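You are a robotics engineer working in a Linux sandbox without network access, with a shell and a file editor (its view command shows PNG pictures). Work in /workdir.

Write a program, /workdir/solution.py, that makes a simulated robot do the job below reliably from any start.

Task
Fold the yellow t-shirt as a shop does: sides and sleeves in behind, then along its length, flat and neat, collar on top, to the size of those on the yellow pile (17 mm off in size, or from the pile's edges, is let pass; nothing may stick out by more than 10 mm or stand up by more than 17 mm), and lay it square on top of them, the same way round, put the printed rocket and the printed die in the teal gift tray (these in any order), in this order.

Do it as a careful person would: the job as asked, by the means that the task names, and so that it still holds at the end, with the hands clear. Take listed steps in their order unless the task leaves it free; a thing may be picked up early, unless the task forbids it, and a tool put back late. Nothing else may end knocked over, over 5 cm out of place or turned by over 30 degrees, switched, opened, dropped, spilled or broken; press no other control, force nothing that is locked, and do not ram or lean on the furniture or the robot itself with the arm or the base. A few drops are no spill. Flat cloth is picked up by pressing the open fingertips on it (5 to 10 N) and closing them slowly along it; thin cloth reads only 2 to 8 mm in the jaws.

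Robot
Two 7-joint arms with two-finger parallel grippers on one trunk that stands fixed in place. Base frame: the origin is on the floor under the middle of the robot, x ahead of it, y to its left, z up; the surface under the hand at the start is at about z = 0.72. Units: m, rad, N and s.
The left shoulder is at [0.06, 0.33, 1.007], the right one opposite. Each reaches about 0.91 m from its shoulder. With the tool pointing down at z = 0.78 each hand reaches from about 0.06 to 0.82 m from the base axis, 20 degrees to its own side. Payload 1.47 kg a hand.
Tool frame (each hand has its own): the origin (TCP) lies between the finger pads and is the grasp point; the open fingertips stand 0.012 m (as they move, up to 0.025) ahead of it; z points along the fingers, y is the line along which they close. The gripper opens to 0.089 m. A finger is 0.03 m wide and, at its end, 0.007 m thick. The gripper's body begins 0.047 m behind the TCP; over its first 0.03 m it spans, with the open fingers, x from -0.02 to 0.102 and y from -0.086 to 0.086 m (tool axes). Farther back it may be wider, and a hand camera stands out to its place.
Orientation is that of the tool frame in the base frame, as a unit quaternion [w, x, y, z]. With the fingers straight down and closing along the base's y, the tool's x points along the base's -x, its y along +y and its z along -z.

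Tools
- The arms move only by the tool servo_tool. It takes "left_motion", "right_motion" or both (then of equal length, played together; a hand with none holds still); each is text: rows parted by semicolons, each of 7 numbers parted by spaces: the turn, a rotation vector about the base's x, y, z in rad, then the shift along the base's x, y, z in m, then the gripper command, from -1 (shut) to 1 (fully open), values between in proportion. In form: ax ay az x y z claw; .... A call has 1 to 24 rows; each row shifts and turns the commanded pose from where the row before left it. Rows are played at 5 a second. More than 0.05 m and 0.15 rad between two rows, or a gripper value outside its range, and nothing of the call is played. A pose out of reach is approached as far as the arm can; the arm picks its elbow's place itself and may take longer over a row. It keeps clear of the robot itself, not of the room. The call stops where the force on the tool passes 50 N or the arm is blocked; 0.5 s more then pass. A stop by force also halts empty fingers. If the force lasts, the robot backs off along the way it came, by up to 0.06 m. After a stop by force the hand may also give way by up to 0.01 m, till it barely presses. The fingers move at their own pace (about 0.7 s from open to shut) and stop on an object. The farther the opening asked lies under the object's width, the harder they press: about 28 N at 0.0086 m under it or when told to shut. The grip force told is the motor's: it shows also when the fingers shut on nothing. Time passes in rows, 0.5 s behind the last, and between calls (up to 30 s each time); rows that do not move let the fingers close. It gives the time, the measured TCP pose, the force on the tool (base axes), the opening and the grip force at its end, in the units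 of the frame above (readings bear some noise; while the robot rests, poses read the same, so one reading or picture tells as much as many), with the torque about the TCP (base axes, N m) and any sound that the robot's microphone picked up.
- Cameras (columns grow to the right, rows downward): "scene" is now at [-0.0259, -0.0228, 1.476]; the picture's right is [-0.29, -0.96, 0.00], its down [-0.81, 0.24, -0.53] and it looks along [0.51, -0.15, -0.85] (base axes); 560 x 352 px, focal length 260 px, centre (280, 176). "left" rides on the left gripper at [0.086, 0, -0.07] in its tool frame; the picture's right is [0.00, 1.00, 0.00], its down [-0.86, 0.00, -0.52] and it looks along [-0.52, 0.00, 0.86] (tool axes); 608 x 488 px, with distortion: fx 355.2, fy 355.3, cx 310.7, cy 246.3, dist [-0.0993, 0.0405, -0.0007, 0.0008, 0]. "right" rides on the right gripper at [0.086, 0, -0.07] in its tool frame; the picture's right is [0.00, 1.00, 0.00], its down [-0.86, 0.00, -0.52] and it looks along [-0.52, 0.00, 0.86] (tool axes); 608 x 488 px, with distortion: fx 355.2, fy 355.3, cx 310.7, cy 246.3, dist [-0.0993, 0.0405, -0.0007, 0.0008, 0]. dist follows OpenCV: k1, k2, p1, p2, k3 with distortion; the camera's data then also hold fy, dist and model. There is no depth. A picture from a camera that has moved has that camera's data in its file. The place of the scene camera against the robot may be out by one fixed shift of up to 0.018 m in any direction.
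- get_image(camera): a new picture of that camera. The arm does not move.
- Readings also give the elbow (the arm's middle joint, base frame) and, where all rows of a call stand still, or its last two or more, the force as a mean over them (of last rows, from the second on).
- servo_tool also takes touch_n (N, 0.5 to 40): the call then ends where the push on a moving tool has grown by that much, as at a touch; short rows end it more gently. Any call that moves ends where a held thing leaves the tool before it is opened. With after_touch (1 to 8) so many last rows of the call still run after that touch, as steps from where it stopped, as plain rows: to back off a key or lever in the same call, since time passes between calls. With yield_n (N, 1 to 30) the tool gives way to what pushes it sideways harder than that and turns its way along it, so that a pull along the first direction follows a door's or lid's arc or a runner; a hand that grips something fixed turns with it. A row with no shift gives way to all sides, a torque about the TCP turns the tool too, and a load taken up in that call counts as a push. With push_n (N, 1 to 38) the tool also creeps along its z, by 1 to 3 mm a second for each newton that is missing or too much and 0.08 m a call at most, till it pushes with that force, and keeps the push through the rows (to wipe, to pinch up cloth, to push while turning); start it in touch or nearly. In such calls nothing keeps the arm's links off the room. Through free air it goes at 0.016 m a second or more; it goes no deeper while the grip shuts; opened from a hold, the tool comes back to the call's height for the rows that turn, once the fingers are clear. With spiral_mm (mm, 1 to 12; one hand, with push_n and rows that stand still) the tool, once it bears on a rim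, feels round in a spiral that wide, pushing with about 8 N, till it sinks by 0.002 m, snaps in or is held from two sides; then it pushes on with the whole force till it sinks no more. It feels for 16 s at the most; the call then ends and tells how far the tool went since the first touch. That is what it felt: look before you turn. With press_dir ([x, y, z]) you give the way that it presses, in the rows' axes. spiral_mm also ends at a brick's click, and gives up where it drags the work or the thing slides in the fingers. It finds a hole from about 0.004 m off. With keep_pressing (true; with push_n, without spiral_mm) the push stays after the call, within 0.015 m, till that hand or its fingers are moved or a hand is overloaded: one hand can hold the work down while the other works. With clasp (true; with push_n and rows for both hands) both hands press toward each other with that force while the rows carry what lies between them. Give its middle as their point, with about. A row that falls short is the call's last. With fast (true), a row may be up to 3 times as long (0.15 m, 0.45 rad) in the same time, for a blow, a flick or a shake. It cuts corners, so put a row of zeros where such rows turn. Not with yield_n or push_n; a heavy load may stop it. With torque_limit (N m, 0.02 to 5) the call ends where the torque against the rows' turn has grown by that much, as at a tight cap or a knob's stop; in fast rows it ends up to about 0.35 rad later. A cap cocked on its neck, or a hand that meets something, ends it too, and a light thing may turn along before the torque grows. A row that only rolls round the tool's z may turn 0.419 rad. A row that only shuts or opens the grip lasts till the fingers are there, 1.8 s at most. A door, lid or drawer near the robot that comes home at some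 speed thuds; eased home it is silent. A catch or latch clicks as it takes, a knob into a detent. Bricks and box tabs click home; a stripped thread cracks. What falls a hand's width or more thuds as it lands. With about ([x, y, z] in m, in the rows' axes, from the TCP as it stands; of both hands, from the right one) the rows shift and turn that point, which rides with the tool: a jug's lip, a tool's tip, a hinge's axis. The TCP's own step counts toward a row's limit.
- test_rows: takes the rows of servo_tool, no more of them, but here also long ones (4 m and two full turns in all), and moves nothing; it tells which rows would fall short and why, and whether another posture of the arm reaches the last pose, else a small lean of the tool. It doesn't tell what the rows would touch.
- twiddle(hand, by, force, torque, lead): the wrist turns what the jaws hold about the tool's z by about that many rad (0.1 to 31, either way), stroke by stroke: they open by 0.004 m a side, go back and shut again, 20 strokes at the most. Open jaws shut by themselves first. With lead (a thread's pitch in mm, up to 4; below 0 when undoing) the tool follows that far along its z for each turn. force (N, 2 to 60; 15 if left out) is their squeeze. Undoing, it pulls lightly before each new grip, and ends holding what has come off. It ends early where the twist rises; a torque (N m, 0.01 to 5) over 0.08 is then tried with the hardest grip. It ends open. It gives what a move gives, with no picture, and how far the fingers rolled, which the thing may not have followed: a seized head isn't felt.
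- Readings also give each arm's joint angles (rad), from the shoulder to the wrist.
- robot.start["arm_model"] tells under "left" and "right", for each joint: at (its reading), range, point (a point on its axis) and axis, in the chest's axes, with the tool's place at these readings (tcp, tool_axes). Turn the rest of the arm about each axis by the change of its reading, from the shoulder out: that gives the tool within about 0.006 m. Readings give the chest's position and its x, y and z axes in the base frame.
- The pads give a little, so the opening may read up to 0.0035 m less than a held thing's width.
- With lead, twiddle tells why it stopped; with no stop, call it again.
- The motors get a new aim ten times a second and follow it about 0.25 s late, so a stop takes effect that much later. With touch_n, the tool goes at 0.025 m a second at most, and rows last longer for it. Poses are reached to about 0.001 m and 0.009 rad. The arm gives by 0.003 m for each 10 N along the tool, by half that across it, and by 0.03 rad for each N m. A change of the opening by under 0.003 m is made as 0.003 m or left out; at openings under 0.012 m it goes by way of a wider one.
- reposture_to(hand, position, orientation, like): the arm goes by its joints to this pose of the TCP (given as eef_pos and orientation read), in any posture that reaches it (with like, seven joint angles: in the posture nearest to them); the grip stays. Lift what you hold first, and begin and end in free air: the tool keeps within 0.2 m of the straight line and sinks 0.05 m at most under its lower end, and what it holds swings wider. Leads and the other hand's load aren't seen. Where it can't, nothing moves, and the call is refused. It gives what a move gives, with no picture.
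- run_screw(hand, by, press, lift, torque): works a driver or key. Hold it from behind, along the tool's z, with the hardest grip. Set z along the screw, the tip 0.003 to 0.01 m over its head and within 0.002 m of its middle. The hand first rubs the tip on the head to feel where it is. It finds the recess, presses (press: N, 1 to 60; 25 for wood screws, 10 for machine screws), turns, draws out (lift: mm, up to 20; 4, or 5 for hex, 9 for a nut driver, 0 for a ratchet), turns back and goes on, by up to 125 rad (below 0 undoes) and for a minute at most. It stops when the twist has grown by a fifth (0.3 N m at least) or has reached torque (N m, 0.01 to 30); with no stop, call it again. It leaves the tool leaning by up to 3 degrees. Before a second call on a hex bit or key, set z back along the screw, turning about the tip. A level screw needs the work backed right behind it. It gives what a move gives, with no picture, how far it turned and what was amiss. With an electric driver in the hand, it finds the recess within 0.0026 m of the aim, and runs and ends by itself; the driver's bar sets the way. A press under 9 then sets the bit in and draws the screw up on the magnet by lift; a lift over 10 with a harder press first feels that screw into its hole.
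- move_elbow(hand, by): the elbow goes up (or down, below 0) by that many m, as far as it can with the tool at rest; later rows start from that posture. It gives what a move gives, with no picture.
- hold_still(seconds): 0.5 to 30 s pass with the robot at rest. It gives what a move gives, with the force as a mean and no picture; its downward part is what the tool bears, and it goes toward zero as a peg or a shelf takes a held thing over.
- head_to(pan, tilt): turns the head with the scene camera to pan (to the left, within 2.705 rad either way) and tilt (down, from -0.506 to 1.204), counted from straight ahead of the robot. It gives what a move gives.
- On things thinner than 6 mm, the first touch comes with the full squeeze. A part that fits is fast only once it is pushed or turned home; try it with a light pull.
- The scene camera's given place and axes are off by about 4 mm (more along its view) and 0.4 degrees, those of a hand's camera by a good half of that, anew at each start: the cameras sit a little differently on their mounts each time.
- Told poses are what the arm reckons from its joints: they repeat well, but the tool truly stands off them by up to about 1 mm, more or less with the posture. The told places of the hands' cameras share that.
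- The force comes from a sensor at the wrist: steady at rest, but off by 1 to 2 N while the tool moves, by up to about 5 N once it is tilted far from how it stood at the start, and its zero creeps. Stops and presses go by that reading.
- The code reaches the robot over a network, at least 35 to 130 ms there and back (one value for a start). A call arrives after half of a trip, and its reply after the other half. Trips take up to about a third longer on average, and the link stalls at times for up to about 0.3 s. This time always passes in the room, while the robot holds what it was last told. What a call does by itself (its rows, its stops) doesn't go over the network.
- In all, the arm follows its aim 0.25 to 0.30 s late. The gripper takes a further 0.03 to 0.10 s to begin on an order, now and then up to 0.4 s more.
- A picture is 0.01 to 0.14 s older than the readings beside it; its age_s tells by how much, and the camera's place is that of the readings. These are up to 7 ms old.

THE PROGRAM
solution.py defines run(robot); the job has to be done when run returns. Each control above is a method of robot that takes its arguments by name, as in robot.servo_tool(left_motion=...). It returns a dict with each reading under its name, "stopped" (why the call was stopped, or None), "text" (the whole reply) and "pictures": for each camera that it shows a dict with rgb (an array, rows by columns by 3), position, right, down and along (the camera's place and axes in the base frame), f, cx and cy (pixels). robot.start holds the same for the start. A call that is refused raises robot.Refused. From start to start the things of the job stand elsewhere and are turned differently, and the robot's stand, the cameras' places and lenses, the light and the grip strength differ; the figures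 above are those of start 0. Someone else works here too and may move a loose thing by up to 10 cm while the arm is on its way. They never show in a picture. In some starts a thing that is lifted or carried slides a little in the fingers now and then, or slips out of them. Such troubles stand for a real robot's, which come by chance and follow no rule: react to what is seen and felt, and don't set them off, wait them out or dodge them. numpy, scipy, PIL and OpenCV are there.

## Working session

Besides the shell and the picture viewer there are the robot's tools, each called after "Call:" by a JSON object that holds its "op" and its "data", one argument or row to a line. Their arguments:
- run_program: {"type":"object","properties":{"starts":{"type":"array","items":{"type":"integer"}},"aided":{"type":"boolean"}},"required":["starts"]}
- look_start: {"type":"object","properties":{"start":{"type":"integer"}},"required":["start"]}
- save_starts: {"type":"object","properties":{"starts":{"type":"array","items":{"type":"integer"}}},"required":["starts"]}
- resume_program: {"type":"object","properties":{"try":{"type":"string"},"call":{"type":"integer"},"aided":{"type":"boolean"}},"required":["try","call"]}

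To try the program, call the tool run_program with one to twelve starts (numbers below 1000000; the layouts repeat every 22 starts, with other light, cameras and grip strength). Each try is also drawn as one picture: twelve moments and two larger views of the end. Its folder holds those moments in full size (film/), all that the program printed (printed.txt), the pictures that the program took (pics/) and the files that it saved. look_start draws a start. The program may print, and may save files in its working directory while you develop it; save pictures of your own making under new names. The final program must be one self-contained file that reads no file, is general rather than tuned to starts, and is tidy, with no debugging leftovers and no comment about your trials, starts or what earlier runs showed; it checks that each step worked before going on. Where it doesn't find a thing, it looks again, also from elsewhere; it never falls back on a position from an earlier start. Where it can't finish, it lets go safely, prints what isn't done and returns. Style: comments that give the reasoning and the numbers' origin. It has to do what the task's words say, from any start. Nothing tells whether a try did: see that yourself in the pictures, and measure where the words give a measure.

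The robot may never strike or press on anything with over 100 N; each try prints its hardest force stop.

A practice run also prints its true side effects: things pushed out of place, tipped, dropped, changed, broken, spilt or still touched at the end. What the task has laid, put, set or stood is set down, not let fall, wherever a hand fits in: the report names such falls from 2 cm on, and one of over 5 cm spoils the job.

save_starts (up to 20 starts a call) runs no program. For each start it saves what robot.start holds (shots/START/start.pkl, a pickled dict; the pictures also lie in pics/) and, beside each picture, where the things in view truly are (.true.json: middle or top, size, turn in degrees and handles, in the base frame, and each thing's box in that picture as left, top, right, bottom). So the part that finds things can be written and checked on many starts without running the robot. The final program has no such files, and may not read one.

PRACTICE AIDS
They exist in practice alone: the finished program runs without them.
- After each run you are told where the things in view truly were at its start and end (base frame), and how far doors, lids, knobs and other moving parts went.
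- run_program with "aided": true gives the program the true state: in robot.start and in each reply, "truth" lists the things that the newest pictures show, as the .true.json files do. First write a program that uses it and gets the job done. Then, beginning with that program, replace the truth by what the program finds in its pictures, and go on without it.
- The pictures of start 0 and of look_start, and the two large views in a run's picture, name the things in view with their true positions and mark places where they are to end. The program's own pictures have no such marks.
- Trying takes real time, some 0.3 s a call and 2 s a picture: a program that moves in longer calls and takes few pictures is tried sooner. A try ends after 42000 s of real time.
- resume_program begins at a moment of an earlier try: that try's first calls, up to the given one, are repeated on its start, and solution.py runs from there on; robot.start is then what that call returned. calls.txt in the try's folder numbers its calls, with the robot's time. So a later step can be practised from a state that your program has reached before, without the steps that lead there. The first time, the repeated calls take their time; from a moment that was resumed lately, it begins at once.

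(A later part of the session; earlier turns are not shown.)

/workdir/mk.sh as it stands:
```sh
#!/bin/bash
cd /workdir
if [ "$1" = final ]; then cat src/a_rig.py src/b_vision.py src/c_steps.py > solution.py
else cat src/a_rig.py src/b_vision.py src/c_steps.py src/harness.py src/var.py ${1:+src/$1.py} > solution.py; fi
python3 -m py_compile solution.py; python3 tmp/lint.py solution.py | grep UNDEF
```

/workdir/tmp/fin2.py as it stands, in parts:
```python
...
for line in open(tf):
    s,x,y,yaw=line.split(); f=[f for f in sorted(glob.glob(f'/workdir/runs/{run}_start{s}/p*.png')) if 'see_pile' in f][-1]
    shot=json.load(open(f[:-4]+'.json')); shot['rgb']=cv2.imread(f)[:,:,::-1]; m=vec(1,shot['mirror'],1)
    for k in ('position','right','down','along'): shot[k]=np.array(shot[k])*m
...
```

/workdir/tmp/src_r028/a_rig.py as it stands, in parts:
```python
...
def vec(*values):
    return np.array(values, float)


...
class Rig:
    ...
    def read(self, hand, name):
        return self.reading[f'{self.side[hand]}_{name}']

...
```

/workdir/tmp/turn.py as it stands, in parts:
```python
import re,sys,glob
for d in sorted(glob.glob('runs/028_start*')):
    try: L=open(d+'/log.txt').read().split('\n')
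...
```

```bash
cd /workdir; ./mk.sh final; sed "s/028_start/029_start/" tmp/turn.py > tmp/turn29.py && python3 tmp/turn29.py | cut -c1-200; for d in runs/029_start*; do echo -n "$d: "; grep "^PIC" $d/log.txt | grep -E "tidy" | python3 -c "
import sys,re
o=[]
for l in sys.stdin:
    m=re.search(r\"\('yellow t', \[.*?\], \S+, (\S+?)\)\",l)
    if m and m.group(1)!='None': o.append('%.0f'%((float(m.group(1))-.762)*1e3))
print(' '.join(o), end='  ')"; grep -h "LOG bulge\|TROUBLE" $d/log.txt | grep -v span | cut -c1-100 | tr '\n' ';'; echo; done
```

```text
029_start308 F pile(0.40 -0.37   27) w [188, 187] a 19  +0.3 224x182 m( +5  -1) |  +0.3 223x183 m( +6  -2) |  +0.4 224x184 m( +7  -1) |  +0.6 226x184 m( +7  -2)
029_start309 F pile(0.40 -0.38   21) w [196, 192] a  8  -1.9 215x186 m( +1  -0) |  -1.1 221x187 m( +4  +1) |  -0.9 222x187 m( +4  +2) |  -1.4 223x189 m( +4  +2)
029_start310 N pile(0.46 -0.31 -173) w [186, 197] a  5  -2.1 218x192 m( +2  +9) |  +0.3 228x194 m(+11  +5) |  +2.2 228x192 m(+11  +1) |  +2.7 229x194 m( +7  +2)
029_start313 F pile(0.41 -0.38   20) w [185, 182] a-10  -0.2 212x182 m( -4  -5) |  -1.0 213x183 m( +5  -2) |  -0.8 214x183 m( +5  -2) |  +0.0 216x181 m( +3  -2)
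029_start315 F pile(0.43 -0.39   28) w [183, 177] a 16  -2.2 228x175 m( -0  +6) |  -2.2 228x178 m( +4  +3) |  -3.2 228x179 m( +4  +3) |  -3.2 228x180 m( +5  +3)
029_start317 N pile(0.42 -0.39 -159) w [191, 186] a 12  +0.0 220x193 m( -2  +2) |  +0.8 224x192 m( -1  +1) |  +0.9 225x193 m( -1  +1) |  -0.1 223x192 m( -1  +0)
029_start319 F pile(0.40 -0.38   20) w [189, 184] a 17  +0.8 212x184 m( -4  -9) |  +0.0 219x187 m( +3  -3) |  +0.1 219x187 m( +4  -4) |  -0.1 221x185 m( +3  -3)
029_start320 F pile(0.40 -0.38   21) w [187, 182] a -6  -1.8 219x186 m( -2  -6) |  -1.3 223x188 m( +2  -3) |  -1.1 221x187 m( +3  -2) |  -0.4 225x184 m( +3  -3)
029_start324 N pile(0.46 -0.32 -164) w [191, 186] a -5  +0.5 226x187 m( +5 -11) |  +0.4 230x187 m( +6  -7) |  +1.3 230x188 m( +7  -5) |  +1.3 231x186 m( +6  -6)
029_start325 N pile(0.41 -0.40 -157) w [192, 190] a 17  +1.9 216x191 m( +4  -5) |  +0.8 226x191 m( +8  -4) |  +1.1 226x191 m( +9  -5) |  +1.6 230x188 m( +7  -4)
029_start327 F pile(0.43 -0.38   28) w [183, 184] a -8  -2.0 212x184 m( +4  +3) |  -1.9 216x184 m( +7  +3) |  -2.1 215x185 m( +8  +2) |  -0.9 219x178 m( +7  +1)
029_start328 N pile(0.45 -0.29 -171) w [187, 180] a -5  +0.4 220x185 m( +3  +4) |  -0.4 230x186 m( +5  +2) |  -0.2 231x186 m( +5  +2) |  +0.4 232x184 m( +4  +2)
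runs/029_start308: 36 29 28 26  
runs/029_start309: 40 33 33 33  
runs/029_start310: 35 35 34 32  LOG bulge 0.0007;
runs/029_start313: 39 30 30 27  
runs/029_start315: 32 30 30 26  
runs/029_start317: 33 33 33 30  LOG bulge 0.0118;
runs/029_start319: 42 33 33 28  
runs/029_start320: 38 31 30 30  
runs/029_start324: 40 34 34 32  LOG bulge 0.0011;
runs/029_start325: 34 31 31 28  LOG bulge 0.0006;
runs/029_start327: 35 31 31 28  
runs/029_start328: 32 29 28 26  LOG bulge 0.0009;
```

```bash
cd /workdir && cat > tmp/t029.txt <<E
308 0.4 -0.37 -63
309 0.397 -0.385 -70
310 0.458 0.309 82
313 0.411 -0.38 -70
315 0.437 -0.392 -62
317 0.424 0.386 68
319 0.398 -0.383 -70
320 0.4 -0.384 -70
324 0.458 0.315 73
325 0.41 0.396 65
327 0.43 -0.374 -63
328 0.454 0.293 80
E
python3 tmp/fin2.py tmp/f029.png 029 tmp/t029.txt 4; for s in 308 310 325; do echo == $s; grep -A1 "smooth_shoulders.press_along n=1[0-9]" runs/029_start$s/log.txt | grep -v "^--" | paste - - | cut -c1-260 | sed 's/onto_pile.tidy.smooth_shoulders.press_along//; s/q=.* T=/T=/'; done
```

```text
308 226x184 +1deg past edges mm: collar +1 fold -3 left -4 right -1
309 223x189 -1deg past edges mm: collar +1 fold -6 left +0 right +0
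310 229x194 +2deg past edges mm: collar +2 fold -2 left -3 right +9
313 216x181 -0deg past edges mm: collar -5 fold -8 left -3 right -5
315 228x180 -3deg past edges mm: collar -8 fold +9 left -6 right -2
317 223x192 -1deg past edges mm: collar -12 fold +5 left +6 right -2
319 221x185 +0deg past edges mm: collar +1 fold -9 left -2 right -1
320 225x184 +1deg past edges mm: collar -6 fold +1 left +2 right -5
324 231x186 +0deg past edges mm: collar +1 fold +1 left +4 right -7
325 230x188 -0deg past edges mm: collar -2 fold +3 left -7 right +6
327 219x178 +1deg past edges mm: collar -5 fold -6 left -3 right -6
328 232x184 -1deg past edges mm: collar +1 fold +3 left +0 right -4
== 308
238.4 6446  n=16	      o [ 0.428 -0.284  0.045 -4.116  0.065  0.042] F=[-0.9, 0.0, 3.9] o=0.0828 T=[-0.21, 0.07, -0.01]
248.8 6994  n=16	      o [ 0.487 -0.398  0.045 -4.358  0.075  0.028] F=[-1.0, -0.6, 4.7] o=0.0831 T=[0.0, 0.22, 0.0]
265.4 7449  n=16	      o [ 0.428 -0.285  0.045 -4.121  0.061  0.038] F=[-1.0, -1.1, 5.9] o=0.0801 T=[-0.22, 0.22, 0.01]
276.2 7863  n=16	      o [ 0.487 -0.398  0.044 -4.354  0.074  0.034] F=[-1.3, 0.0, 4.7] o=0.0828 T=[-0.03, 0.2, -0.03]
== 310
255.6 7366  n=16	      o [ 0.404 -0.374  0.045 -4.463 -0.072 -0.018] F=[0.8, 0.5, 4.9] o=0.0808 T=[-0.17, -0.22, 0.02]
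266.9 7809  n=16	      o [ 0.387 -0.25   0.042 -4.717 -0.083  0.002] F=[2.2, 0.9, 3.4] o=0.0828 T=[-0.1, -0.11, 0.01]
286.9 8202  n=16	      o [ 0.431 -0.37   0.097 -4.472 -0.196 -0.058] F=[0.5, 0.5, -0.1] o=0.0284 T=[-0.07, 0.08, 0.01]
294.7 8623  n=16	      o [ 0.407 -0.376  0.044 -4.473 -0.075 -0.028] F=[1.1, 1.2, 3.7] o=0.0828 T=[-0.13, -0.08, 0.05]
305.6 8987  n=16	      o [ 0.387 -0.248  0.04  -4.708 -0.076  0.003] F=[0.8, 0.9, 3.6] o=0.0832 T=[-0.04, -0.13, 0.03]
== 325
290.9 6306  n=16	      o [ 0.382 -0.478  0.043 -4.19  -0.06  -0.039] F=[1.6, -1.1, 5.5] o=0.08 T=[-0.19, -0.11, -0.01]
301.3 6802  n=16	      o [ 0.329 -0.359  0.042 -4.43  -0.073 -0.018] F=[1.3, -0.1, 3.9] o=0.0832 T=[-0.12, -0.07, -0.01]
317.3 7318  n=16	      o [ 0.381 -0.479  0.043 -4.199 -0.062 -0.035] F=[0.6, -1.6, 4.5] o=0.0829 T=[-0.13, -0.14, -0.05]
328.1 7806  n=16	      o [ 0.329 -0.36   0.043 -4.427 -0.073 -0.018] F=[1.0, -0.9, 4.1] o=0.0821 T=[-0.09, -0.12, -0.04]
```

View /workdir/tmp/f029.png

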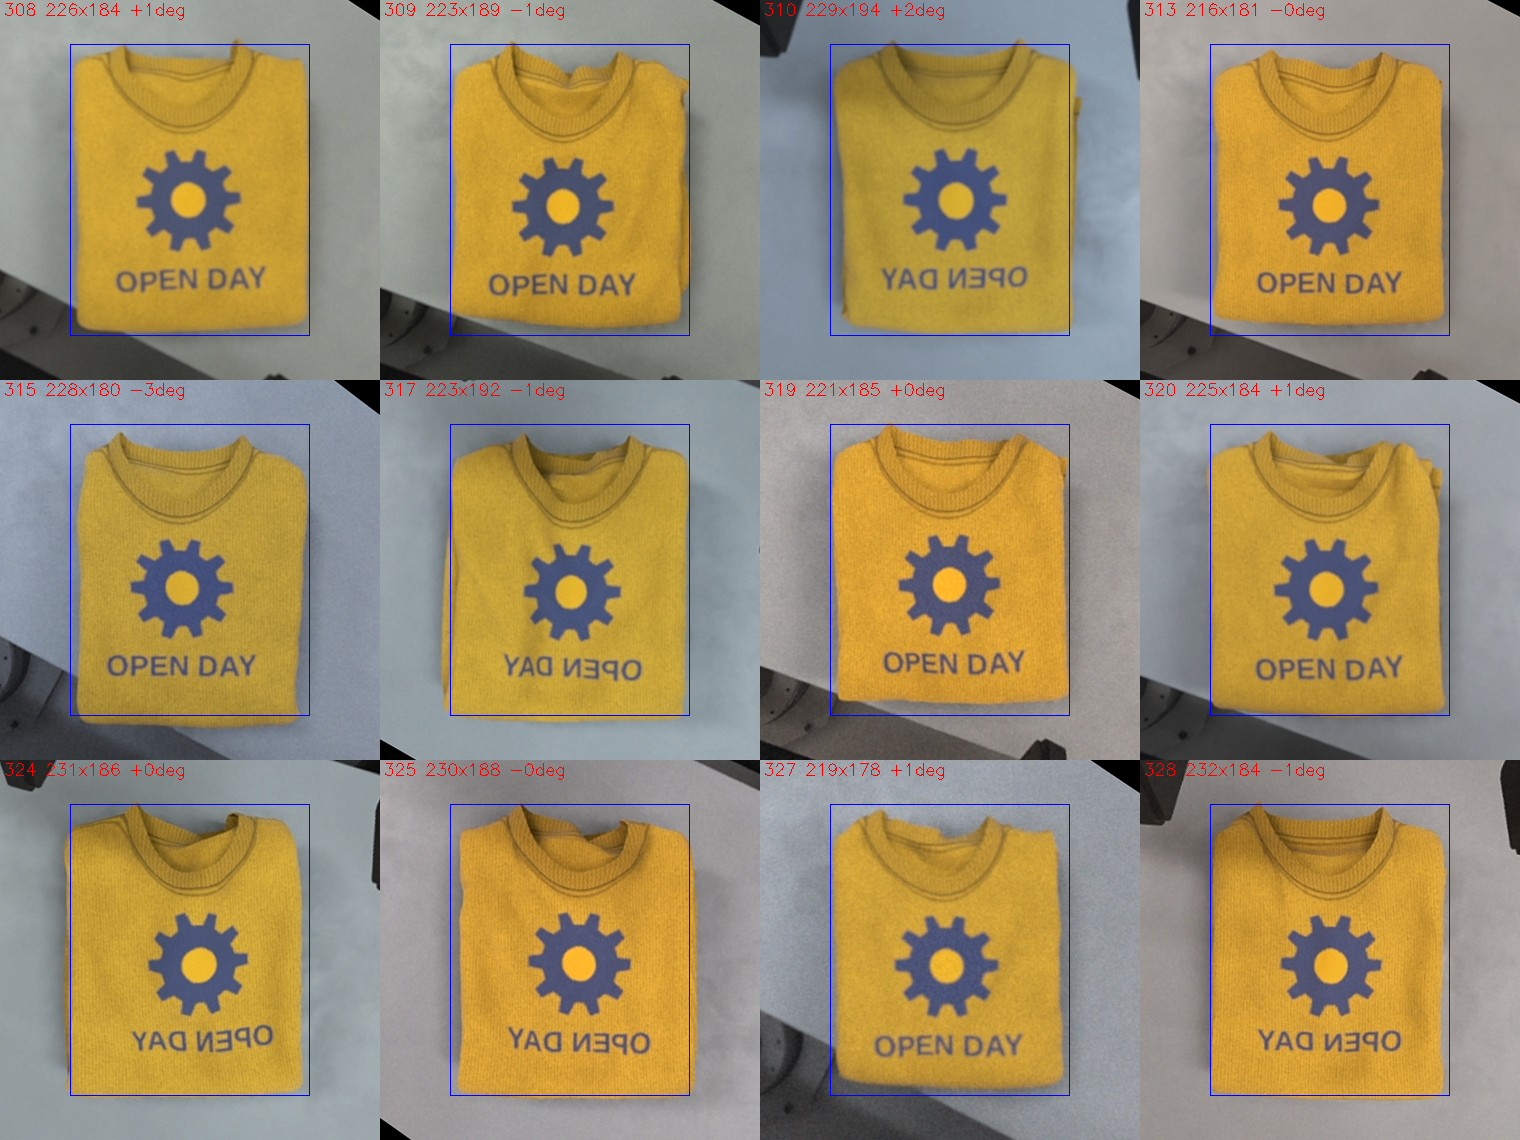

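```bash
cd /workdir && ./mk.sh final; wc -l solution.py; tail -22 solution.py; echo ---; grep -nE "open\(|import |print\(|truth|pickle|json" solution.py; echo ---; grep -nEi "#.*\b(trial|trials|earlier|practice|start [0-9]|runs? showed|experiment|debug|TODO|TEMP)\b" solution.py; awk 'length>120' solution.py; python3 tmp/lint.py solution.py; sed -n 1,400p src/b_vision.py
```

```text
1549 solution.py
        except Missed:
            continue
    return step(*arguments)


def run(robot):
    rig = Rig(robot)
    to_do = ['folding the shirt', 'laying it on the pile', 'putting the rocket and the die in the tray']
    try:
        layout, *place = attempt(turn_over, rig)
        for fold in (fold_second_side, fold_in_length):
            place = attempt(fold, rig, layout, *place)
        to_do.pop(0)
        onto_pile(rig, layout, *place)
        to_do.pop(0)
        fill_tray(rig, layout)
    except Exception as trouble:        # whatever it was, nothing may be left hanging from the hands
        print(f'Not done: {", ".join(to_do)} ({trouble}).')
        try:
            put_down(rig)
        except (Trouble, robot.Refused) as stuck:
            print(f'The hands could not be cleared ({stuck}).')
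---
16:import itertools
17:from contextlib import suppress
19:import cv2
20:import numpy as np
21:from scipy.spatial.transform import Rotation
1545:        print(f'Not done: {", ".join(to_do)} ({trouble}).')
1549:            print(f'The hands could not be cleared ({stuck}).')
---
unused local .Rig._fill_in self
unused local .Rig.move onward
unused local .Rig.rise to
unused local .contours_of least
unused local .yellow_outline height
unused local .rectangle middle
unused local .rectangle axis
unused local .rectangle length
unused local .rectangle width
unused local .best_sighting name
unused local .Layout.__init__ height
unused local .Layout.__init__ aside
unused local .Layout.__init__ x
unused local .Layout.__init__ tilt
unused local .Grip.closing self
unused local .Grip.closing q
unused local .pinch layers
unused local .carry aside
unused local .Pair.paths self
unused local .Pair.paths stations
unused local .Pair.paths sign
unused local .fit_side outline
unused local .fit_side side
unused local .laying angle
unused local .swing_round q
unused local .make_push slack
unused local .centre_on_pile way
unused local .smooth_shoulders start
unused local .smooth_shoulders way
unused local .plan_grip middle
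unused local .plan_grip body
unused globals ['run']
unused attrs set()

# ----------------------------------------------------------------------------------- seeing

def camera_matrix(shot):
    return np.array([[shot['f'], 0, shot['cx']], [0, shot.get('fy', shot['f']), shot['cy']], [0, 0, 1]], float)


def to_table(shot, pixels, height):
    """Where the rays of these pixels meet the level plane at that height."""
    rays = cv2.undistortPoints(np.asarray(pixels, float).reshape(-1, 1, 2), camera_matrix(shot),
                               vec(*shot['dist']))[:, 0]
    rays = rays[:, :1] * shot['right'] + rays[:, 1:] * shot['down'] + shot['along']
    drop = TABLE_Z + height - shot['position'][2]
    return shot['position'][:2] + rays[:, :2] * drop / np.minimum(rays[:, 2:], -1e-3)


def to_pixels(shot, xy, height):
    """The pixels of points at that height; those far outside the lens's field land at -1."""
    offset = np.concatenate([xy, np.full_like(xy[..., :1], TABLE_Z + height)], -1) - shot['position']
    depth = np.maximum(offset @ shot['along'], 1e-3)
    x, y = offset @ shot['right'] / depth, offset @ shot['down'] / depth
    k1, k2, p1, p2, k3 = shot['dist']
    r2 = np.minimum(x * x + y * y, 2.0)
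    radial = 1 + k1 * r2 + k2 * r2 ** 2 + k3 * r2 ** 3
    x, y = (x * radial + 2 * p1 * x * y + p2 * (r2 + 2 * x * x),
            y * radial + p1 * (r2 + 2 * y * y) + 2 * p2 * x * y)
    matrix = camera_matrix(shot)
    pixels = np.stack([matrix[0, 0] * x + matrix[0, 2], matrix[1, 1] * y + matrix[1, 2]], -1)
    return np.where(r2[..., None] < 2.0, pixels, -1).astype(np.float32)


def colours(shot):
    """Masks by colour. The grey table gives the white balance; ratios make them blind to shade."""
    if 'colours' not in shot:
        rgb = cv2.GaussianBlur(shot['rgb'].astype(np.float32), (0, 0), 0.8) + 3
        greyish = (rgb.min(2) > 0.65 * rgb.max(2)) & (rgb.min(2) > 45)
        if greyish.mean() > 0.03:
            grey = np.median(rgb[greyish], axis=0)
            rgb *= grey.mean() / grey
        r, g, b = np.moveaxis(rgb, 2, 0)
        # The shirts have blue/green near 0.27 and wood near 0.5. Halfway to grey, 0.6, is where
        # a blurred edge truly lies, so the wider test counts next to the narrow one.
        warm = (g > 0.6 * r) & (g < 1.05 * r) & (r > 35)
        sure = cv2.morphologyEx((warm & (b < 0.42 * g)).astype(np.uint8), cv2.MORPH_OPEN, np.ones((3, 3)))
        masks = {'yellow': warm & (b < 0.6 * g) & (cv2.dilate(sure, np.ones((7, 7))) > 0),
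                 'print': (b > 0.95 * r) & (b > 1.08 * g),
                 'rocket': (r > 1.9 * g) & (r > 1.9 * b) & (r > 25),
                 'die': (b > 1.28 * r) & (b > 1.2 * g) & (b > 25),
                 'tray': (g > 1.3 * r) & (b > 1.2 * r) & (b < 1.2 * g) & (g > 20),
                 'grey': rgb.min(2) > 0.75 * rgb.max(2)}
        shot['colours'] = {name: mask.astype(np.uint8) for name, mask in masks.items()}
    return shot['colours']


def contours_of(mask, least=20):
    found = cv2.findContours(mask, cv2.RETR_EXTERNAL, cv2.CHAIN_APPROX_NONE)[0]
    return [contour[:, 0] for contour in found if len(contour) >= least]


def clear_of_fingers(shot):
    """The part of a hand camera's picture in which the wide open fingers never stand."""
    rows, columns = shot['rgb'].shape[:2]
    finger = vec((.20, .59), (.32, .59), (.35, .74), (.27, 1), (0, 1), (0, .87), (.11, .79))
    fingers = [(corners * (columns, rows)).astype(np.int32) for corners in (finger, (1.02, 0) + finger * (-1, 1))]
    return cv2.fillPoly(np.ones((rows, columns), np.uint8), fingers, 0)


def area_of(outline):
    return cv2.contourArea(outline.astype(np.float32))


def depth_inside(outline, xy):
    """How far the point lies inside the outline; below 0 outside."""
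    return cv2.pointPolygonTest(outline.astype(np.float32), (float(xy[0]), float(xy[1])), True)


def yellow_outline(shot, near, height, within=0.08):
    """The outline, on the table, of the yellow thing at that place."""
    outlines = [to_table(shot, contour, height) for contour in contours_of(colours(shot)['yellow'], 150)]
    best = max(outlines, key=lambda outline: depth_inside(outline, near), default=None)
    if best is None or depth_inside(best, near) < -within:
        raise Trouble('no yellow cloth is seen where it should lie')
    return best


def yellow_area(shot, middle, way, length, width):
    """How much of this patch of the table shows yellow."""
    steps = np.linspace(-0.5, 0.5, 61)
    points = middle + steps[:, None, None] * way * length + steps[None, :, None] * left_of(way) * width
    yellow = colours(shot)['yellow'].astype(np.float32)
    return length * width * float(cv2.remap(yellow, to_pixels(shot, points, 0.002), None, cv2.INTER_LINEAR).mean())


def lies_there(shot, colour, outline, height, around):
    """Whether, within 0.1 of that place, a thing still fills its outline and no more. Left out are
    the lower part of the picture, where the fingers are, and 12 mm on either side of the outline."""
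    steps = np.linspace(-0.1, 0.1, 21)
    points = around + np.stack(np.meshgrid(steps, steps), -1).reshape(-1, 2)
    rows, columns = shot['rgb'].shape[:2]
    wrong = []
    for point, (column, row) in zip(points, to_pixels(shot, points, height).astype(int)):
        depth = depth_inside(outline, point)
        if abs(depth) > 0.012 and 0 < column < columns and 0 < row < 0.55 * rows:
            wrong.append(colours(shot)['grey' if depth > 0 else colour][row, column] > 0)
    return sum(wrong) <= 0.12 * len(wrong)


def yellow_map(shots, height, cell=0.002):
    """The outlines of all that is yellow within the arms' reach, put together from several pictures."""
    corner = vec(0.12, -0.9)
    grid = np.stack(np.meshgrid(np.arange(corner[0], 1.02, cell), np.arange(corner[1], 0.9, cell)), -1)
    votes = np.zeros(grid.shape[:2], np.float32)
    for shot in shots:
        pixels = to_pixels(shot, grid, height)
        seen = cv2.remap(clear_of_fingers(shot), pixels, None, cv2.INTER_NEAREST)
        yellow = cv2.remap(colours(shot)['yellow'].astype(np.float32), pixels, None, cv2.INTER_LINEAR)
        # The steeper a view, the less the height of a thing shifts its outline.
        slant = np.linalg.norm(grid - shot['position'][:2], axis=-1)
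        votes += seen * (yellow - 0.5) * np.exp(-(slant / 0.2) ** 2)
    mask = cv2.morphologyEx((votes > 0).astype(np.uint8), cv2.MORPH_OPEN, np.ones((3, 3)))
    return [corner + contour * cell for contour in contours_of(mask, 100)]


def near_edge(shots, limit):
    """The x of the table's near edge: the farthest step in brightness, short of `limit`, that runs
    all across. The table's own shading changes by under 3 % in 8 mm; its edge by 25 % or more."""
    x, y = np.arange(0.14, limit, 0.002), np.arange(-0.35, 0.351, 0.01)
    edges = []
    for slant in (-0.03, 0, 0.03):
        grid = np.stack(np.broadcast_arrays(x[None] + slant * y[:, None], y[:, None]), -1)
        lanes = []
        for shot in shots:
            pixels = to_pixels(shot, grid, 0)
            seen = cv2.remap(clear_of_fingers(shot), pixels, None, cv2.INTER_NEAREST) > 0
            light = np.log(cv2.remap(shot['rgb'].astype(np.float32), pixels, None, cv2.INTER_LINEAR) + 8)
            lanes.append(np.where(seen[:, 4:] & seen[:, :-4], abs(light[:, 4:] - light[:, :-4]).mean(2), np.nan))
        lanes = np.ma.masked_invalid(np.concatenate(lanes))
        edges += list(x[2:-2][(lanes.count(0) > 25) & (np.ma.median(lanes, 0).filled(0) > 0.15)])
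    return float(max(edges, default=limit))


def span(outline, way, at, half=0.005):
    """How far the outline goes back and forth along `way`, in the lane `at` to the left of it."""
    lane = outline[abs(outline @ left_of(way) - at) <= half] @ way
    if len(lane) < 2:
        raise Trouble('the cloth has not the shape that it should have')
    return float(lane.min()), float(lane.max())


def box_of(outline, way):
    """The least rectangle round the outline: middle, the axis nearest `way`, length, width."""
    angle = np.radians(cv2.minAreaRect((outline * 1000).astype(np.float32))[2])
    axis = max((unit(angle + i * PI / 2) for i in range(4)), key=lambda axis: axis @ way)
    s, t = outline @ axis, outline @ left_of(axis)
    middle = axis * (s.min() + s.max()) / 2 + left_of(axis) * (t.min() + t.max()) / 2
    return middle, axis, float(np.ptp(s)), float(np.ptp(t))


def shift_onto(points, outline, guess):
    """The shift that lays the points on the outline, and how far off they stay on average."""
    for _ in range(30):
        gaps = outline[None] - (points + guess)[:, None]
        nearest = gaps[np.arange(len(points)), np.linalg.norm(gaps, axis=2).argmin(1)]
        guess = guess + 1.5 * nearest.mean(0)
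    return guess, float(np.linalg.norm(nearest, axis=1).mean())


def rectangle(middle, axis, length, width):
    corners = [middle + axis * length * i / 2 + left_of(axis) * width * j / 2
               for i, j in ((1, 1), (-1, 1), (-1, -1), (1, -1), (1, 1))]
    return np.concatenate([np.linspace(a, b, 20, endpoint=False) for a, b in zip(corners, corners[1:])])


class FlatShirt:
    """The spread shirt. `axis` is its middle line, away from the robot, at `middle` to the left."""

    def __init__(self, outline):
        def lopsidedness(angle):
            axis = unit(angle)
            s, t = outline @ axis, outline @ left_of(axis)
            mirrored = np.stack([s, 2 * centre @ left_of(axis) - t], 1)[::4]
            gaps = np.linalg.norm(mirrored[:, None] - np.stack([s, t], 1)[None], axis=2)
            return float(gaps.min(1).mean())

        moments = cv2.moments((outline * 1000).astype(np.float32))
        centre = vec(moments['m10'], moments['m01']) / moments['m00'] / 1000
        angle = min(np.radians(np.arange(-45, 46, 3)), key=lopsidedness)
        angle = min(angle + np.radians(np.arange(-2, 2.1, 0.25)), key=lopsidedness)
        self.outline, self.centre = outline, centre
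        self.axis = unit(angle)
        self.inward = left_of(self.axis)
        self.middle = centre @ self.inward
        # The sleeves, where the shirt is widest, are nearer to the collar than to the hem.
        sleeve = outline[np.argmax(abs(outline @ self.inward - self.middle))]
        self.collar_far = bool((sleeve - centre) @ self.axis > 0)


class Pile:
    """A folded shirt or a pile of them from above; `collar` points from its fold to its collar."""

    def __init__(self, middle, collar, length=0.0, width=0.0, mark=None):
        self.middle, self.collar, self.length, self.width, self.mark = middle, collar, length, width, mark


def print_of(shot, outline, height):
    """The middle of the print on a folded shirt, or None."""
    inside = np.zeros_like(colours(shot)['print'])
    cv2.fillPoly(inside, [np.round(to_pixels(shot, outline, height)).astype(np.int32)], 1)
    rows, columns = np.nonzero(cv2.erode(inside, np.ones((9, 9))) & colours(shot)['print'])
    return to_table(shot, np.stack([columns, rows], 1), height + 0.005).mean(0) if len(rows) >= 100 else None


# Height, and least and greatest area as seen from above, with room for slanting views.
THINGS = {'rocket': (0.062, 0.0003, 0.004), 'die': (0.028, 0.0004, 0.003), 'tray': (0.03, 0.008, 0.035)}


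def sightings(shot, name):
    """The outlines of what has that thing's colour and size and stands on the table or in the tray."""
    height, least, greatest = THINGS[name]
    masks = colours(shot)
    mask = cv2.morphologyEx(masks[name], cv2.MORPH_CLOSE, np.ones((3, 3)))
    clear = cv2.erode(clear_of_fingers(shot), np.ones((5, 5)), borderValue=0)
    found = []
    for contour in contours_of(mask):
        hull = cv2.fillPoly(np.zeros_like(mask), [cv2.convexHull(contour)], 1)
        rim = contours_of(hull, 1)[0]
        ring = cv2.dilate(hull, np.ones((15, 15))) > cv2.dilate(hull, np.ones((7, 7)))
        # Glare can leave only the die's edges blue; like the tray, it is as large as its hull.
        outline = to_table(shot, contour if name == 'rocket' else rim, height / 2)
        x, y = outline.mean(0)
        if (least < area_of(to_table(shot, rim, height / 2)) < greatest and 0.15 < x < 1.0 and abs(y) < 0.7
                and clear[rim[:, 1], rim[:, 0]].mean() > 0.8 and (masks['grey'] | masks['tray'])[ring].mean() > 0.55):
            found.append(outline)
    return found


def best_sighting(shots, name):
    """The thing as seen from most nearly above it, or None."""
    seen = [(norm(outline.mean(0) - shot['position'][:2]), outline)
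            for shot in shots for outline in sightings(shot, name)]
    return min(seen, key=lambda pair: pair[0])[1] if seen else None
```

```bash
cd /workdir && cp solution.py tmp/final_r030.py && md5sum solution.py
```

```text
af180d8d7ffedfe73f6eef438da43e43  solution.py
```

Call:
{"op": "run_program", "data": {
  "starts": [333,334,336,337,338,340,343,344,345,347,348,351]
}}

```text
start 333: the program ran to its end; ended at 402 s after 226 calls; force stops 0; side effects: none; picture: runs/030_start333/film.png
truly, at the start (base frame, m): yellow t-shirt middle [0.54, 0.139, 0.722], its own corners (two of the hem, then the upper outer ends) [[0.77, -0.03, 0.722], [0.773, 0.303, 0.722], [0.428, 0.393, 0.723], [0.423, -0.112, 0.723]], the middle of its top edge [0.337, 0.141, 0.722], 100% lying open; printed rocket middle [0.793, -0.246, 0.751], turned 92.0 degrees; teal gift tray top [0.579, -0.3, 0.724], turned -163.0 degrees; printed die middle [0.727, -0.091, 0.734], turned -22.0 degrees; teal gift tray middle [0.579, -0.3, 0.735], turned -163.0 degrees
truly, at the end (base frame, m): yellow t-shirt middle [0.736, 0.58, 0.773], its own corners (two of the hem, then the upper outer ends) [[0.646, 0.549, 0.767], [0.656, 0.608, 0.771], [0.68, 0.645, 0.77], [0.712, 0.529, 0.77]], the middle of its top edge [0.63, 0.575, 0.763], 28% lying open; printed rocket middle [0.595, -0.332, 0.755], turned 20.0 degrees; teal gift tray top [0.579, -0.3, 0.724], turned -163.0 degrees; printed die middle [0.569, -0.263, 0.738], turned -72.0 degrees; teal gift tray middle [0.579, -0.3, 0.735], turned -163.0 degrees; folded yellow t-shirt middle [0.721, 0.573, 0.751], turned 85.0 degrees; folded yellow t-shirt middle [0.719, 0.581, 0.73], turned 85.0 degrees

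start 334: the program ran to its end; ended at 410 s after 223 calls; force stops 0; side effects: none; picture: runs/030_start334/film.png
truly, at the start (base frame, m): yellow t-shirt middle [0.607, 0.274, 0.722], its own corners (two of the hem, then the upper outer ends) [[0.848, 0.122, 0.722], [0.828, 0.454, 0.722], [0.477, 0.518, 0.723], [0.508, 0.015, 0.723]], the middle of its top edge [0.404, 0.261, 0.722], 100% lying open; printed rocket middle [0.648, -0.04, 0.751], turned 0.0 degrees; teal gift tray top [0.53, -0.119, 0.724], turned 11.0 degrees; printed die middle [0.669, 0.046, 0.734], turned -153.0 degrees; teal gift tray middle [0.53, -0.119, 0.735], turned 11.0 degrees
truly, at the end (base frame, m): yellow t-shirt middle [0.612, 0.707, 0.772], its own corners (two of the hem, then the upper outer ends) [[0.53, 0.661, 0.767], [0.517, 0.718, 0.771], [0.58, 0.667, 0.769], [0.571, 0.751, 0.775]], the middle of its top edge [0.502, 0.68, 0.763], 28% lying open; printed rocket middle [0.54, -0.153, 0.755], turned 70.0 degrees; teal gift tray top [0.53, -0.119, 0.724], turned 11.0 degrees; printed die middle [0.525, -0.086, 0.738], turned -80.0 degrees; teal gift tray middle [0.53, -0.119, 0.735], turned 11.0 degrees

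start 336: the program ran to its end; ended at 405 s after 233 calls; force stops 0; side effects: none; picture: runs/030_start336/film.png
truly, at the start (base frame, m): yellow t-shirt middle [0.623, 0.179, 0.722], its own corners (two of the hem, then the upper outer ends) [[0.866, 0.031, 0.722], [0.841, 0.363, 0.722], [0.49, 0.422, 0.723], [0.528, -0.081, 0.723]], the middle of its top edge [0.421, 0.164, 0.722], 100% lying open; printed rocket middle [0.764, -0.256, 0.751], turned 96.0 degrees; teal gift tray top [0.617, -0.214, 0.724], turned 92.0 degrees; printed die middle [0.634, -0.071, 0.734], turned 148.0 degrees; teal gift tray middle [0.617, -0.214, 0.735], turned 92.0 degrees
truly, at the end (base frame, m): yellow t-shirt middle [0.546, 0.636, 0.772], its own corners (two of the hem, then the upper outer ends) [[0.46, 0.609, 0.77], [0.453, 0.656, 0.77], [0.505, 0.601, 0.77], [0.507, 0.691, 0.775]], the middle of its top edge [0.43, 0.634, 0.763], 28% lying open; printed rocket middle [0.58, -0.211, 0.755], turned 99.0 degrees; teal gift tray top [0.617, -0.214, 0.724], turned 92.0 degrees; printed die middle [0.653, -0.212, 0.738], turned 92.0 degrees; teal gift tray middle [0.617, -0.214, 0.735], turned 92.0 degrees; folded yellow t-shirt middle [0.536, 0.634, 0.751], turned 91.0 degrees; folded yellow t-shirt middle [0.529, 0.635, 0.73], turned 89.0 degrees

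start 337: the program ran to its end; ended at 282 s after 151 calls; force stops 0; side effects: od pile was pushed out of place; picture: runs/030_start337/film.png
truly, at the start (base frame, m): yellow t-shirt middle [0.626, -0.239, 0.722], its own corners (two of the hem, then the upper outer ends) [[0.401, -0.064, 0.722], [0.389, -0.397, 0.722], [0.731, -0.495, 0.723], [0.75, 0.009, 0.723]], the middle of its top edge [0.829, -0.247, 0.722], 100% lying open; printed rocket middle [0.43, 0.232, 0.751], turned -167.0 degrees; teal gift tray top [0.566, 0.166, 0.724], turned -90.0 degrees; printed die middle [0.397, 0.003, 0.734], turned 22.0 degrees; teal gift tray middle [0.566, 0.166, 0.735], turned -90.0 degrees; folded yellow t-shirt middle [0.647, -0.65, 0.751], turned -111.0 degrees; folded yellow t-shirt middle [0.657, -0.647, 0.73], turned -113.0 degrees
truly, at the end (base frame, m): yellow t-shirt middle [0.427, -0.493, 0.783], its own corners (two of the hem, then the upper outer ends) [[0.478, -0.373, 0.799], [0.434, -0.491, 0.767], [0.483, -0.435, 0.775], [0.488, -0.544, 0.769]], the middle of its top edge [0.51, -0.561, 0.788], 23% lying open; printed rocket middle [0.43, 0.232, 0.751], turned -167.0 degrees; teal gift tray top [0.566, 0.166, 0.724], turned -90.0 degrees; printed die middle [0.397, 0.003, 0.734], turned 22.0 degrees; folded yellow t-shirt middle [0.437, -0.482, 0.751], turned -63.0 degrees; folded yellow t-shirt middle [0.445, -0.483, 0.73], turned -64.0 degrees; teal gift tray middle [0.566, 0.166, 0.735], turned -90.0 degrees
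Not done: laying it on the pile, putting the rocket and the die in the tray (no print is seen on top of the pile).

start 338: the program ran to its end; ended at 424 s after 249 calls; force stops 0; side effects: none; picture: runs/030_start338/film.png
truly, at the start (base frame, m): yellow t-shirt middle [0.53, -0.197, 0.722], its own corners (two of the hem, then the upper outer ends) [[0.296, -0.034, 0.722], [0.302, -0.367, 0.722], [0.649, -0.447, 0.723], [0.64, 0.057, 0.723]], the middle of its top edge [0.733, -0.193, 0.722], 100% lying open; printed rocket middle [0.318, 0.175, 0.751], turned -70.0 degrees; teal gift tray top [0.574, 0.207, 0.724], turned -32.0 degrees; printed die middle [0.459, 0.08, 0.734], turned -177.0 degrees; teal gift tray middle [0.574, 0.207, 0.735], turned -32.0 degrees
truly, at the end (base frame, m): yellow t-shirt middle [0.514, -0.611, 0.772], its own corners (two of the hem, then the upper outer ends) [[0.607, -0.609, 0.77], [0.589, -0.667, 0.771], [0.572, -0.568, 0.773], [0.525, -0.676, 0.775]], the middle of its top edge [0.617, -0.656, 0.763], 27% lying open; printed rocket middle [0.596, 0.24, 0.755], turned 13.0 degrees; teal gift tray top [0.574, 0.207, 0.724], turned -32.0 degrees; printed die middle [0.554, 0.179, 0.738], turned -122.0 degrees; teal gift tray middle [0.574, 0.207, 0.735], turned -32.0 degrees; folded yellow t-shirt middle [0.524, -0.617, 0.751], turned -112.0 degrees; folded yellow t-shirt middle [0.528, -0.619, 0.73], turned -113.0 degrees

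start 340: the program ran to its end; ended at 400 s after 236 calls; force stops 0; side effects: none; picture: runs/030_start340/film.png
truly, at the start (base frame, m): yellow t-shirt middle [0.593, 0.288, 0.722], its own corners (two of the hem, then the upper outer ends) [[0.831, 0.13, 0.722], [0.818, 0.463, 0.722], [0.468, 0.535, 0.723], [0.488, 0.031, 0.723]], the middle of its top edge [0.39, 0.28, 0.722], 100% lying open; printed rocket middle [0.735, -0.144, 0.751], turned 174.0 degrees; teal gift tray top [0.571, -0.075, 0.724], turned 79.0 degrees; printed die middle [0.716, 0.028, 0.734], turned -107.0 degrees; teal gift tray middle [0.571, -0.075, 0.735], turned 79.0 degrees
truly, at the end (base frame, m): yellow t-shirt middle [0.477, 0.716, 0.772], its own corners (two of the hem, then the upper outer ends) [[0.403, 0.652, 0.766], [0.38, 0.712, 0.77], [0.432, 0.736, 0.771], [0.5, 0.724, 0.776]], the middle of its top edge [0.366, 0.682, 0.763], 29% lying open; printed rocket middle [0.532, -0.067, 0.755], turned 133.0 degrees; teal gift tray top [0.571, -0.075, 0.724], turned 79.0 degrees; printed die middle [0.606, -0.084, 0.738], turned 169.0 degrees; teal gift tray middle [0.571, -0.075, 0.735], turned 79.0 degrees; folded yellow t-shirt middle [0.464, 0.715, 0.751], turned 110.0 degrees; folded yellow t-shirt middle [0.456, 0.713, 0.73], turned 109.0 degrees

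start 343: the program ran to its end; ended at 403 s after 225 calls; force stops 0; side effects: none; picture: runs/030_start343/film.png
truly, at the start (base frame, m): yellow t-shirt middle [0.529, -0.202, 0.722], its own corners (two of the hem, then the upper outer ends) [[0.299, -0.033, 0.722], [0.296, -0.366, 0.722], [0.642, -0.455, 0.723], [0.646, 0.05, 0.723]], the middle of its top edge [0.732, -0.204, 0.722], 100% lying open; printed rocket middle [0.312, 0.079, 0.751], turned -13.0 degrees; teal gift tray top [0.597, 0.21, 0.724], turned -115.0 degrees; printed die middle [0.392, 0.127, 0.734], turned -139.0 degrees; teal gift tray middle [0.597, 0.21, 0.735], turned -115.0 degrees
truly, at the end (base frame, m): yellow t-shirt middle [0.494, -0.59, 0.772], its own corners (two of the hem, then the upper outer ends) [[0.585, -0.575, 0.775], [0.577, -0.625, 0.769], [0.545, -0.544, 0.773], [0.519, -0.635, 0.774]], the middle of its top edge [0.609, -0.602, 0.763], 28% lying open; printed rocket middle [0.634, 0.196, 0.755], turned 21.0 degrees; teal gift tray top [0.597, 0.21, 0.724], turned -115.0 degrees; printed die middle [0.565, 0.226, 0.738], turned -116.0 degrees; teal gift tray middle [0.597, 0.21, 0.735], turned -115.0 degrees; folded yellow t-shirt middle [0.504, -0.593, 0.751], turned -94.0 degrees; folded yellow t-shirt middle [0.511, -0.597, 0.73], turned -95.0 degrees

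start 344: the program ran to its end; ended at 408 s after 235 calls; force stops 0; side effects: none; picture: runs/030_start344/film.png
truly, at the start (base frame, m): yellow t-shirt middle [0.464, -0.149, 0.722], its own corners (two of the hem, then the upper outer ends) [[0.233, 0.018, 0.722], [0.232, -0.315, 0.722], [0.578, -0.401, 0.723], [0.58, 0.103, 0.723]], the middle of its top edge [0.667, -0.149, 0.722], 100% lying open; printed rocket middle [0.407, 0.195, 0.751], turned -94.0 degrees; teal gift tray top [0.554, 0.191, 0.724], turned -96.0 degrees; printed die middle [0.303, 0.084, 0.734], turned 93.0 degrees; teal gift tray middle [0.554, 0.191, 0.735], turned -96.0 degrees
truly, at the end (base frame, m): yellow t-shirt middle [0.56, -0.591, 0.773], its own corners (two of the hem, then the upper outer ends) [[0.648, -0.57, 0.776], [0.643, -0.625, 0.771], [0.604, -0.53, 0.771], [0.586, -0.648, 0.775]], the middle of its top edge [0.672, -0.602, 0.763], 26% lying open; printed rocket middle [0.592, 0.183, 0.755], turned -70.0 degrees; teal gift tray top [0.554, 0.191, 0.724], turned -96.0 degrees; printed die middle [0.52, 0.195, 0.738], turned 174.0 degrees; teal gift tray middle [0.554, 0.191, 0.735], turned -96.0 degrees; folded yellow t-shirt middle [0.575, -0.594, 0.751], turned -93.0 degrees; folded yellow t-shirt middle [0.581, -0.597, 0.73], turned -94.0 degrees

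start 345: the program ran to its end; ended at 453 s after 266 calls; force stops 0; side effects: none; picture: runs/030_start345/film.png
truly, at the start (base frame, m): yellow t-shirt middle [0.561, -0.203, 0.722], its own corners (two of the hem, then the upper outer ends) [[0.328, -0.038, 0.722], [0.331, -0.371, 0.722], [0.678, -0.454, 0.723], [0.674, 0.05, 0.723]], the middle of its top edge [0.764, -0.202, 0.722], 100% lying open; printed rocket middle [0.349, 0.229, 0.751], turned -115.0 degrees; teal gift tray top [0.654, 0.193, 0.724], turned -121.0 degrees; printed die middle [0.375, 0.08, 0.734], turned 12.0 degrees; teal gift tray middle [0.654, 0.193, 0.735], turned -121.0 degrees
truly, at the end (base frame, m): yellow t-shirt middle [0.52, -0.599, 0.774], its own corners (two of the hem, then the upper outer ends) [[0.611, -0.487, 0.761], [0.614, -0.596, 0.771], [0.518, -0.535, 0.768], [0.563, -0.635, 0.78]], the middle of its top edge [0.618, -0.567, 0.77], 26% lying open; printed rocket middle [0.682, 0.172, 0.755], turned -148.0 degrees; teal gift tray top [0.654, 0.193, 0.724], turned -121.0 degrees; printed die middle [0.622, 0.213, 0.738], turned 59.0 degrees; teal gift tray middle [0.654, 0.193, 0.735], turned -121.0 degrees; folded yellow t-shirt middle [0.532, -0.609, 0.751], turned -68.0 degrees; folded yellow t-shirt middle [0.538, -0.607, 0.73], turned -69.0 degrees

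start 347: the program ran to its end; ended at 403 s after 221 calls; force stops 0; side effects: none; picture: runs/030_start347/film.png
truly, at the start (base frame, m): yellow t-shirt middle [0.628, 0.297, 0.722], its own corners (two of the hem, then the upper outer ends) [[0.869, 0.145, 0.722], [0.849, 0.478, 0.722], [0.498, 0.542, 0.723], [0.529, 0.039, 0.723]], the middle of its top edge [0.425, 0.285, 0.722], 100% lying open; printed rocket middle [0.67, -0.055, 0.751], turned -35.0 degrees; teal gift tray top [0.445, -0.041, 0.724], turned 78.0 degrees; printed die middle [0.714, 0.015, 0.734], turned 31.0 degrees
truly, at the end (base frame, m): yellow t-shirt middle [0.579, 0.68, 0.772], its own corners (two of the hem, then the upper outer ends) [[0.496, 0.643, 0.769], [0.489, 0.698, 0.772], [0.556, 0.643, 0.771], [0.545, 0.723, 0.776]], the middle of its top edge [0.468, 0.663, 0.763], 28% lying open; printed rocket middle [0.41, -0.035, 0.755], turned -76.0 degrees; teal gift tray top [0.445, -0.041, 0.724], turned 78.0 degrees; printed die middle [0.479, -0.045, 0.738], turned -12.0 degrees; teal gift tray middle [0.445, -0.041, 0.735], turned 78.0 degrees; folded yellow t-shirt middle [0.567, 0.678, 0.751], turned 96.0 degrees; folded yellow t-shirt middle [0.557, 0.675, 0.73], turned 94.0 degrees

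start 348: the program ran to its end; ended at 434 s after 253 calls; force stops 0; side effects: none; picture: runs/030_start348/film.png
truly, at the start (base frame, m): yellow t-shirt middle [0.496, -0.15, 0.722], its own corners (two of the hem, then the upper outer ends) [[0.265, 0.017, 0.722], [0.265, -0.316, 0.722], [0.611, -0.402, 0.723], [0.611, 0.103, 0.723]], the middle of its top edge [0.699, -0.15, 0.722], 100% lying open; printed rocket middle [0.262, 0.197, 0.751], turned 175.0 degrees; teal gift tray top [0.453, 0.156, 0.724], turned -103.0 degrees; printed die middle [0.341, 0.052, 0.734], turned -80.0 degrees; teal gift tray middle [0.453, 0.156, 0.735], turned -103.0 degrees
truly, at the end (base frame, m): yellow t-shirt middle [0.461, -0.538, 0.776], its own corners (two of the hem, then the upper outer ends) [[0.559, -0.483, 0.763], [0.422, -0.57, 0.766], [0.503, -0.509, 0.773], [0.511, -0.601, 0.767]], the middle of its top edge [0.579, -0.559, 0.764], 25% lying open; printed rocket middle [0.481, 0.145, 0.755], turned -167.0 degrees; teal gift tray top [0.453, 0.156, 0.724], turned -103.0 degrees; printed die middle [0.418, 0.162, 0.738], turned -13.0 degrees; teal gift tray middle [0.453, 0.156, 0.735], turned -103.0 degrees; folded yellow t-shirt middle [0.474, -0.551, 0.751], turned -85.0 degrees; folded yellow t-shirt middle [0.481, -0.547, 0.73], turned -86.0 degrees

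start 351: the program ran to its end; ended at 390 s after 224 calls; force stops 0; side effects: none; picture: runs/030_start351/film.png
truly, at the start (base frame, m): yellow t-shirt middle [0.524, -0.201, 0.722], its own corners (two of the hem, then the upper outer ends) [[0.288, -0.04, 0.722], [0.297, -0.373, 0.722], [0.646, -0.45, 0.723], [0.632, 0.055, 0.723]], the middle of its top edge [0.727, -0.195, 0.722], 100% lying open; printed rocket middle [0.327, 0.175, 0.751], turned 106.0 degrees; teal gift tray top [0.596, 0.189, 0.724], turned -62.0 degrees; printed die middle [0.319, 0.023, 0.734], turned 162.0 degrees; teal gift tray middle [0.596, 0.189, 0.735], turned -62.0 degrees
truly, at the end (base frame, m): yellow t-shirt middle [0.473, -0.613, 0.772], its own corners (two of the hem, then the upper outer ends) [[0.564, -0.58, 0.769], [0.57, -0.624, 0.769], [0.497, -0.559, 0.77], [0.51, -0.662, 0.776]], the middle of its top edge [0.583, -0.606, 0.763], 26% lying open; printed rocket middle [0.622, 0.204, 0.755], turned 163.0 degrees; teal gift tray top [0.596, 0.189, 0.724], turned -62.0 degrees; printed die middle [0.565, 0.17, 0.738], turned -153.0 degrees; teal gift tray middle [0.596, 0.189, 0.735], turned -62.0 degrees; folded yellow t-shirt middle [0.478, -0.615, 0.751], turned -84.0 degrees; folded yellow t-shirt middle [0.487, -0.611, 0.73], turned -85.0 degrees
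```

```bash
cd /workdir
cat > tmp/t030.txt <<E
333 0.721 0.573 85
334 0.601 0.702 102
336 0.536 0.634 91
337 0.437 -0.482 -63
338 0.524 -0.617 -112
340 0.464 0.715 110
343 0.504 -0.593 -94
344 0.575 -0.594 -93
345 0.532 -0.609 -68
347 0.567 0.678 96
348 0.474 -0.551 -85
351 0.478 -0.615 -84
E
python3 - <<'E'
s=open('tmp/fin2.py').read()
s=s.replace("""f=[f for f in sorted(glob.glob(f'/workdir/runs/{run}_start{s}/p*.png')) if 'see_pile' in f][-1]""",
"""f=sorted(glob.glob(f'/workdir/runs/{run}_start{s}/pics/*_%s.png'%('left' if float(y)>0 else 'right')))[-1]""")
s=s.replace("m=vec(1,shot['mirror'],1)","m=vec(1,1,1)")
open('tmp/fin3.py','w').write(s)
E
python3 tmp/fin3.py tmp/f030.png 030 tmp/t030.txt 4; for s in 337 345 348 343; do ls runs/030_start$s/pics/*.png | xargs -n1 basename | tr '\n' ' '; echo; done
```

```text
333 230x185 +3deg past edges mm: collar -7 fold +8 left -4 right +6
334 225x189 +1deg past edges mm: collar -10 fold +6 left -4 right +4
336 231x191 +1deg past edges mm: collar -3 fold +4 left +3 right +2
337 206x231 +1deg past edges mm: collar -9 fold -14 left +18 right +24
338 232x184 +1deg past edges mm: collar -0 fold +4 left +2 right -2
340 228x193 +0deg past edges mm: collar -4 fold +3 left +4 right -0
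343 234x187 -3deg past edges mm: collar -0 fold +3 left +5 right +3
344 222x185 -2deg past edges mm: collar -7 fold +2 left +3 right -6
345 216x196 -7deg past edges mm: collar -3 fold +3 left +12 right -0
347 228x193 +2deg past edges mm: collar -5 fold +6 left +2 right +4
348 227x193 -6deg past edges mm: collar +7 fold -3 left +6 right -2
351 224x181 +0deg past edges mm: collar +4 fold -8 left +1 right -8
000_left.png 000_right.png 000_scene.png 004_left.png 005_right.png 007_left.png 008_right.png 011_left.png 014_left.png 019_left.png 028_right.png 045_right.png 059_right.png 082_left.png 083_right.png 089_right.png 091_right.png 106_right.png 109_right.png 118_right.png 126_right.png 134_right.png 137_right.png 170_right.png 173_right.png 180_right.png 184_right.png 
000_left.png 000_right.png 000_scene.png 004_left.png 005_right.png 007_left.png 008_right.png 014_left.png 022_right.png 040_right.png 056_right.png 079_left.png 080_right.png 086_right.png 090_right.png 105_right.png 108_right.png 117_right.png 119_right.png 153_right.png 155_right.png 162_right.png 184_right.png 207_right.png 215_right.png 224_right.png 232_right.png 239_right.png 247_right.png 249_left.png 252_left.png 254_left.png 257_left.png 261_left.png 263_left.png 265_left.png 267_left.png 270_left.png 276_left.png 284_left.png 286_left.png 288_left.png 291_left.png 298_left.png 305_left.png 307_left.png 309_left.png 
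000_left.png 000_right.png 000_scene.png 004_left.png 005_right.png 007_left.png 008_right.png 014_left.png 022_right.png 038_right.png 054_right.png 079_left.png 080_right.png 086_right.png 089_right.png 103_right.png 105_right.png 114_right.png 123_right.png 125_right.png 151_right.png 153_right.png 160_right.png 182_right.png 199_right.png 207_right.png 215_right.png 223_right.png 230_right.png 238_right.png 246_right.png 248_left.png 251_left.png 253_left.png 256_left.png 263_left.png 270_left.png 272_left.png 274_left.png 277_left.png 284_left.png 291_left.png 293_left.png 295_left.png 
000_left.png 000_right.png 000_scene.png 004_left.png 005_right.png 007_left.png 008_right.png 014_left.png 022_right.png 038_right.png 053_right.png 077_left.png 078_right.png 084_right.png 087_right.png 101_right.png 103_right.png 112_right.png 120_right.png 122_right.png 142_right.png 145_right.png 152_right.png 168_right.png 191_right.png 199_right.png 207_right.png 215_right.png 217_left.png 219_left.png 221_left.png 224_left.png 231_left.png 238_left.png 240_left.png 242_left.png 246_left.png 252_left.png 259_left.png 262_left.png 264_left.png 
```

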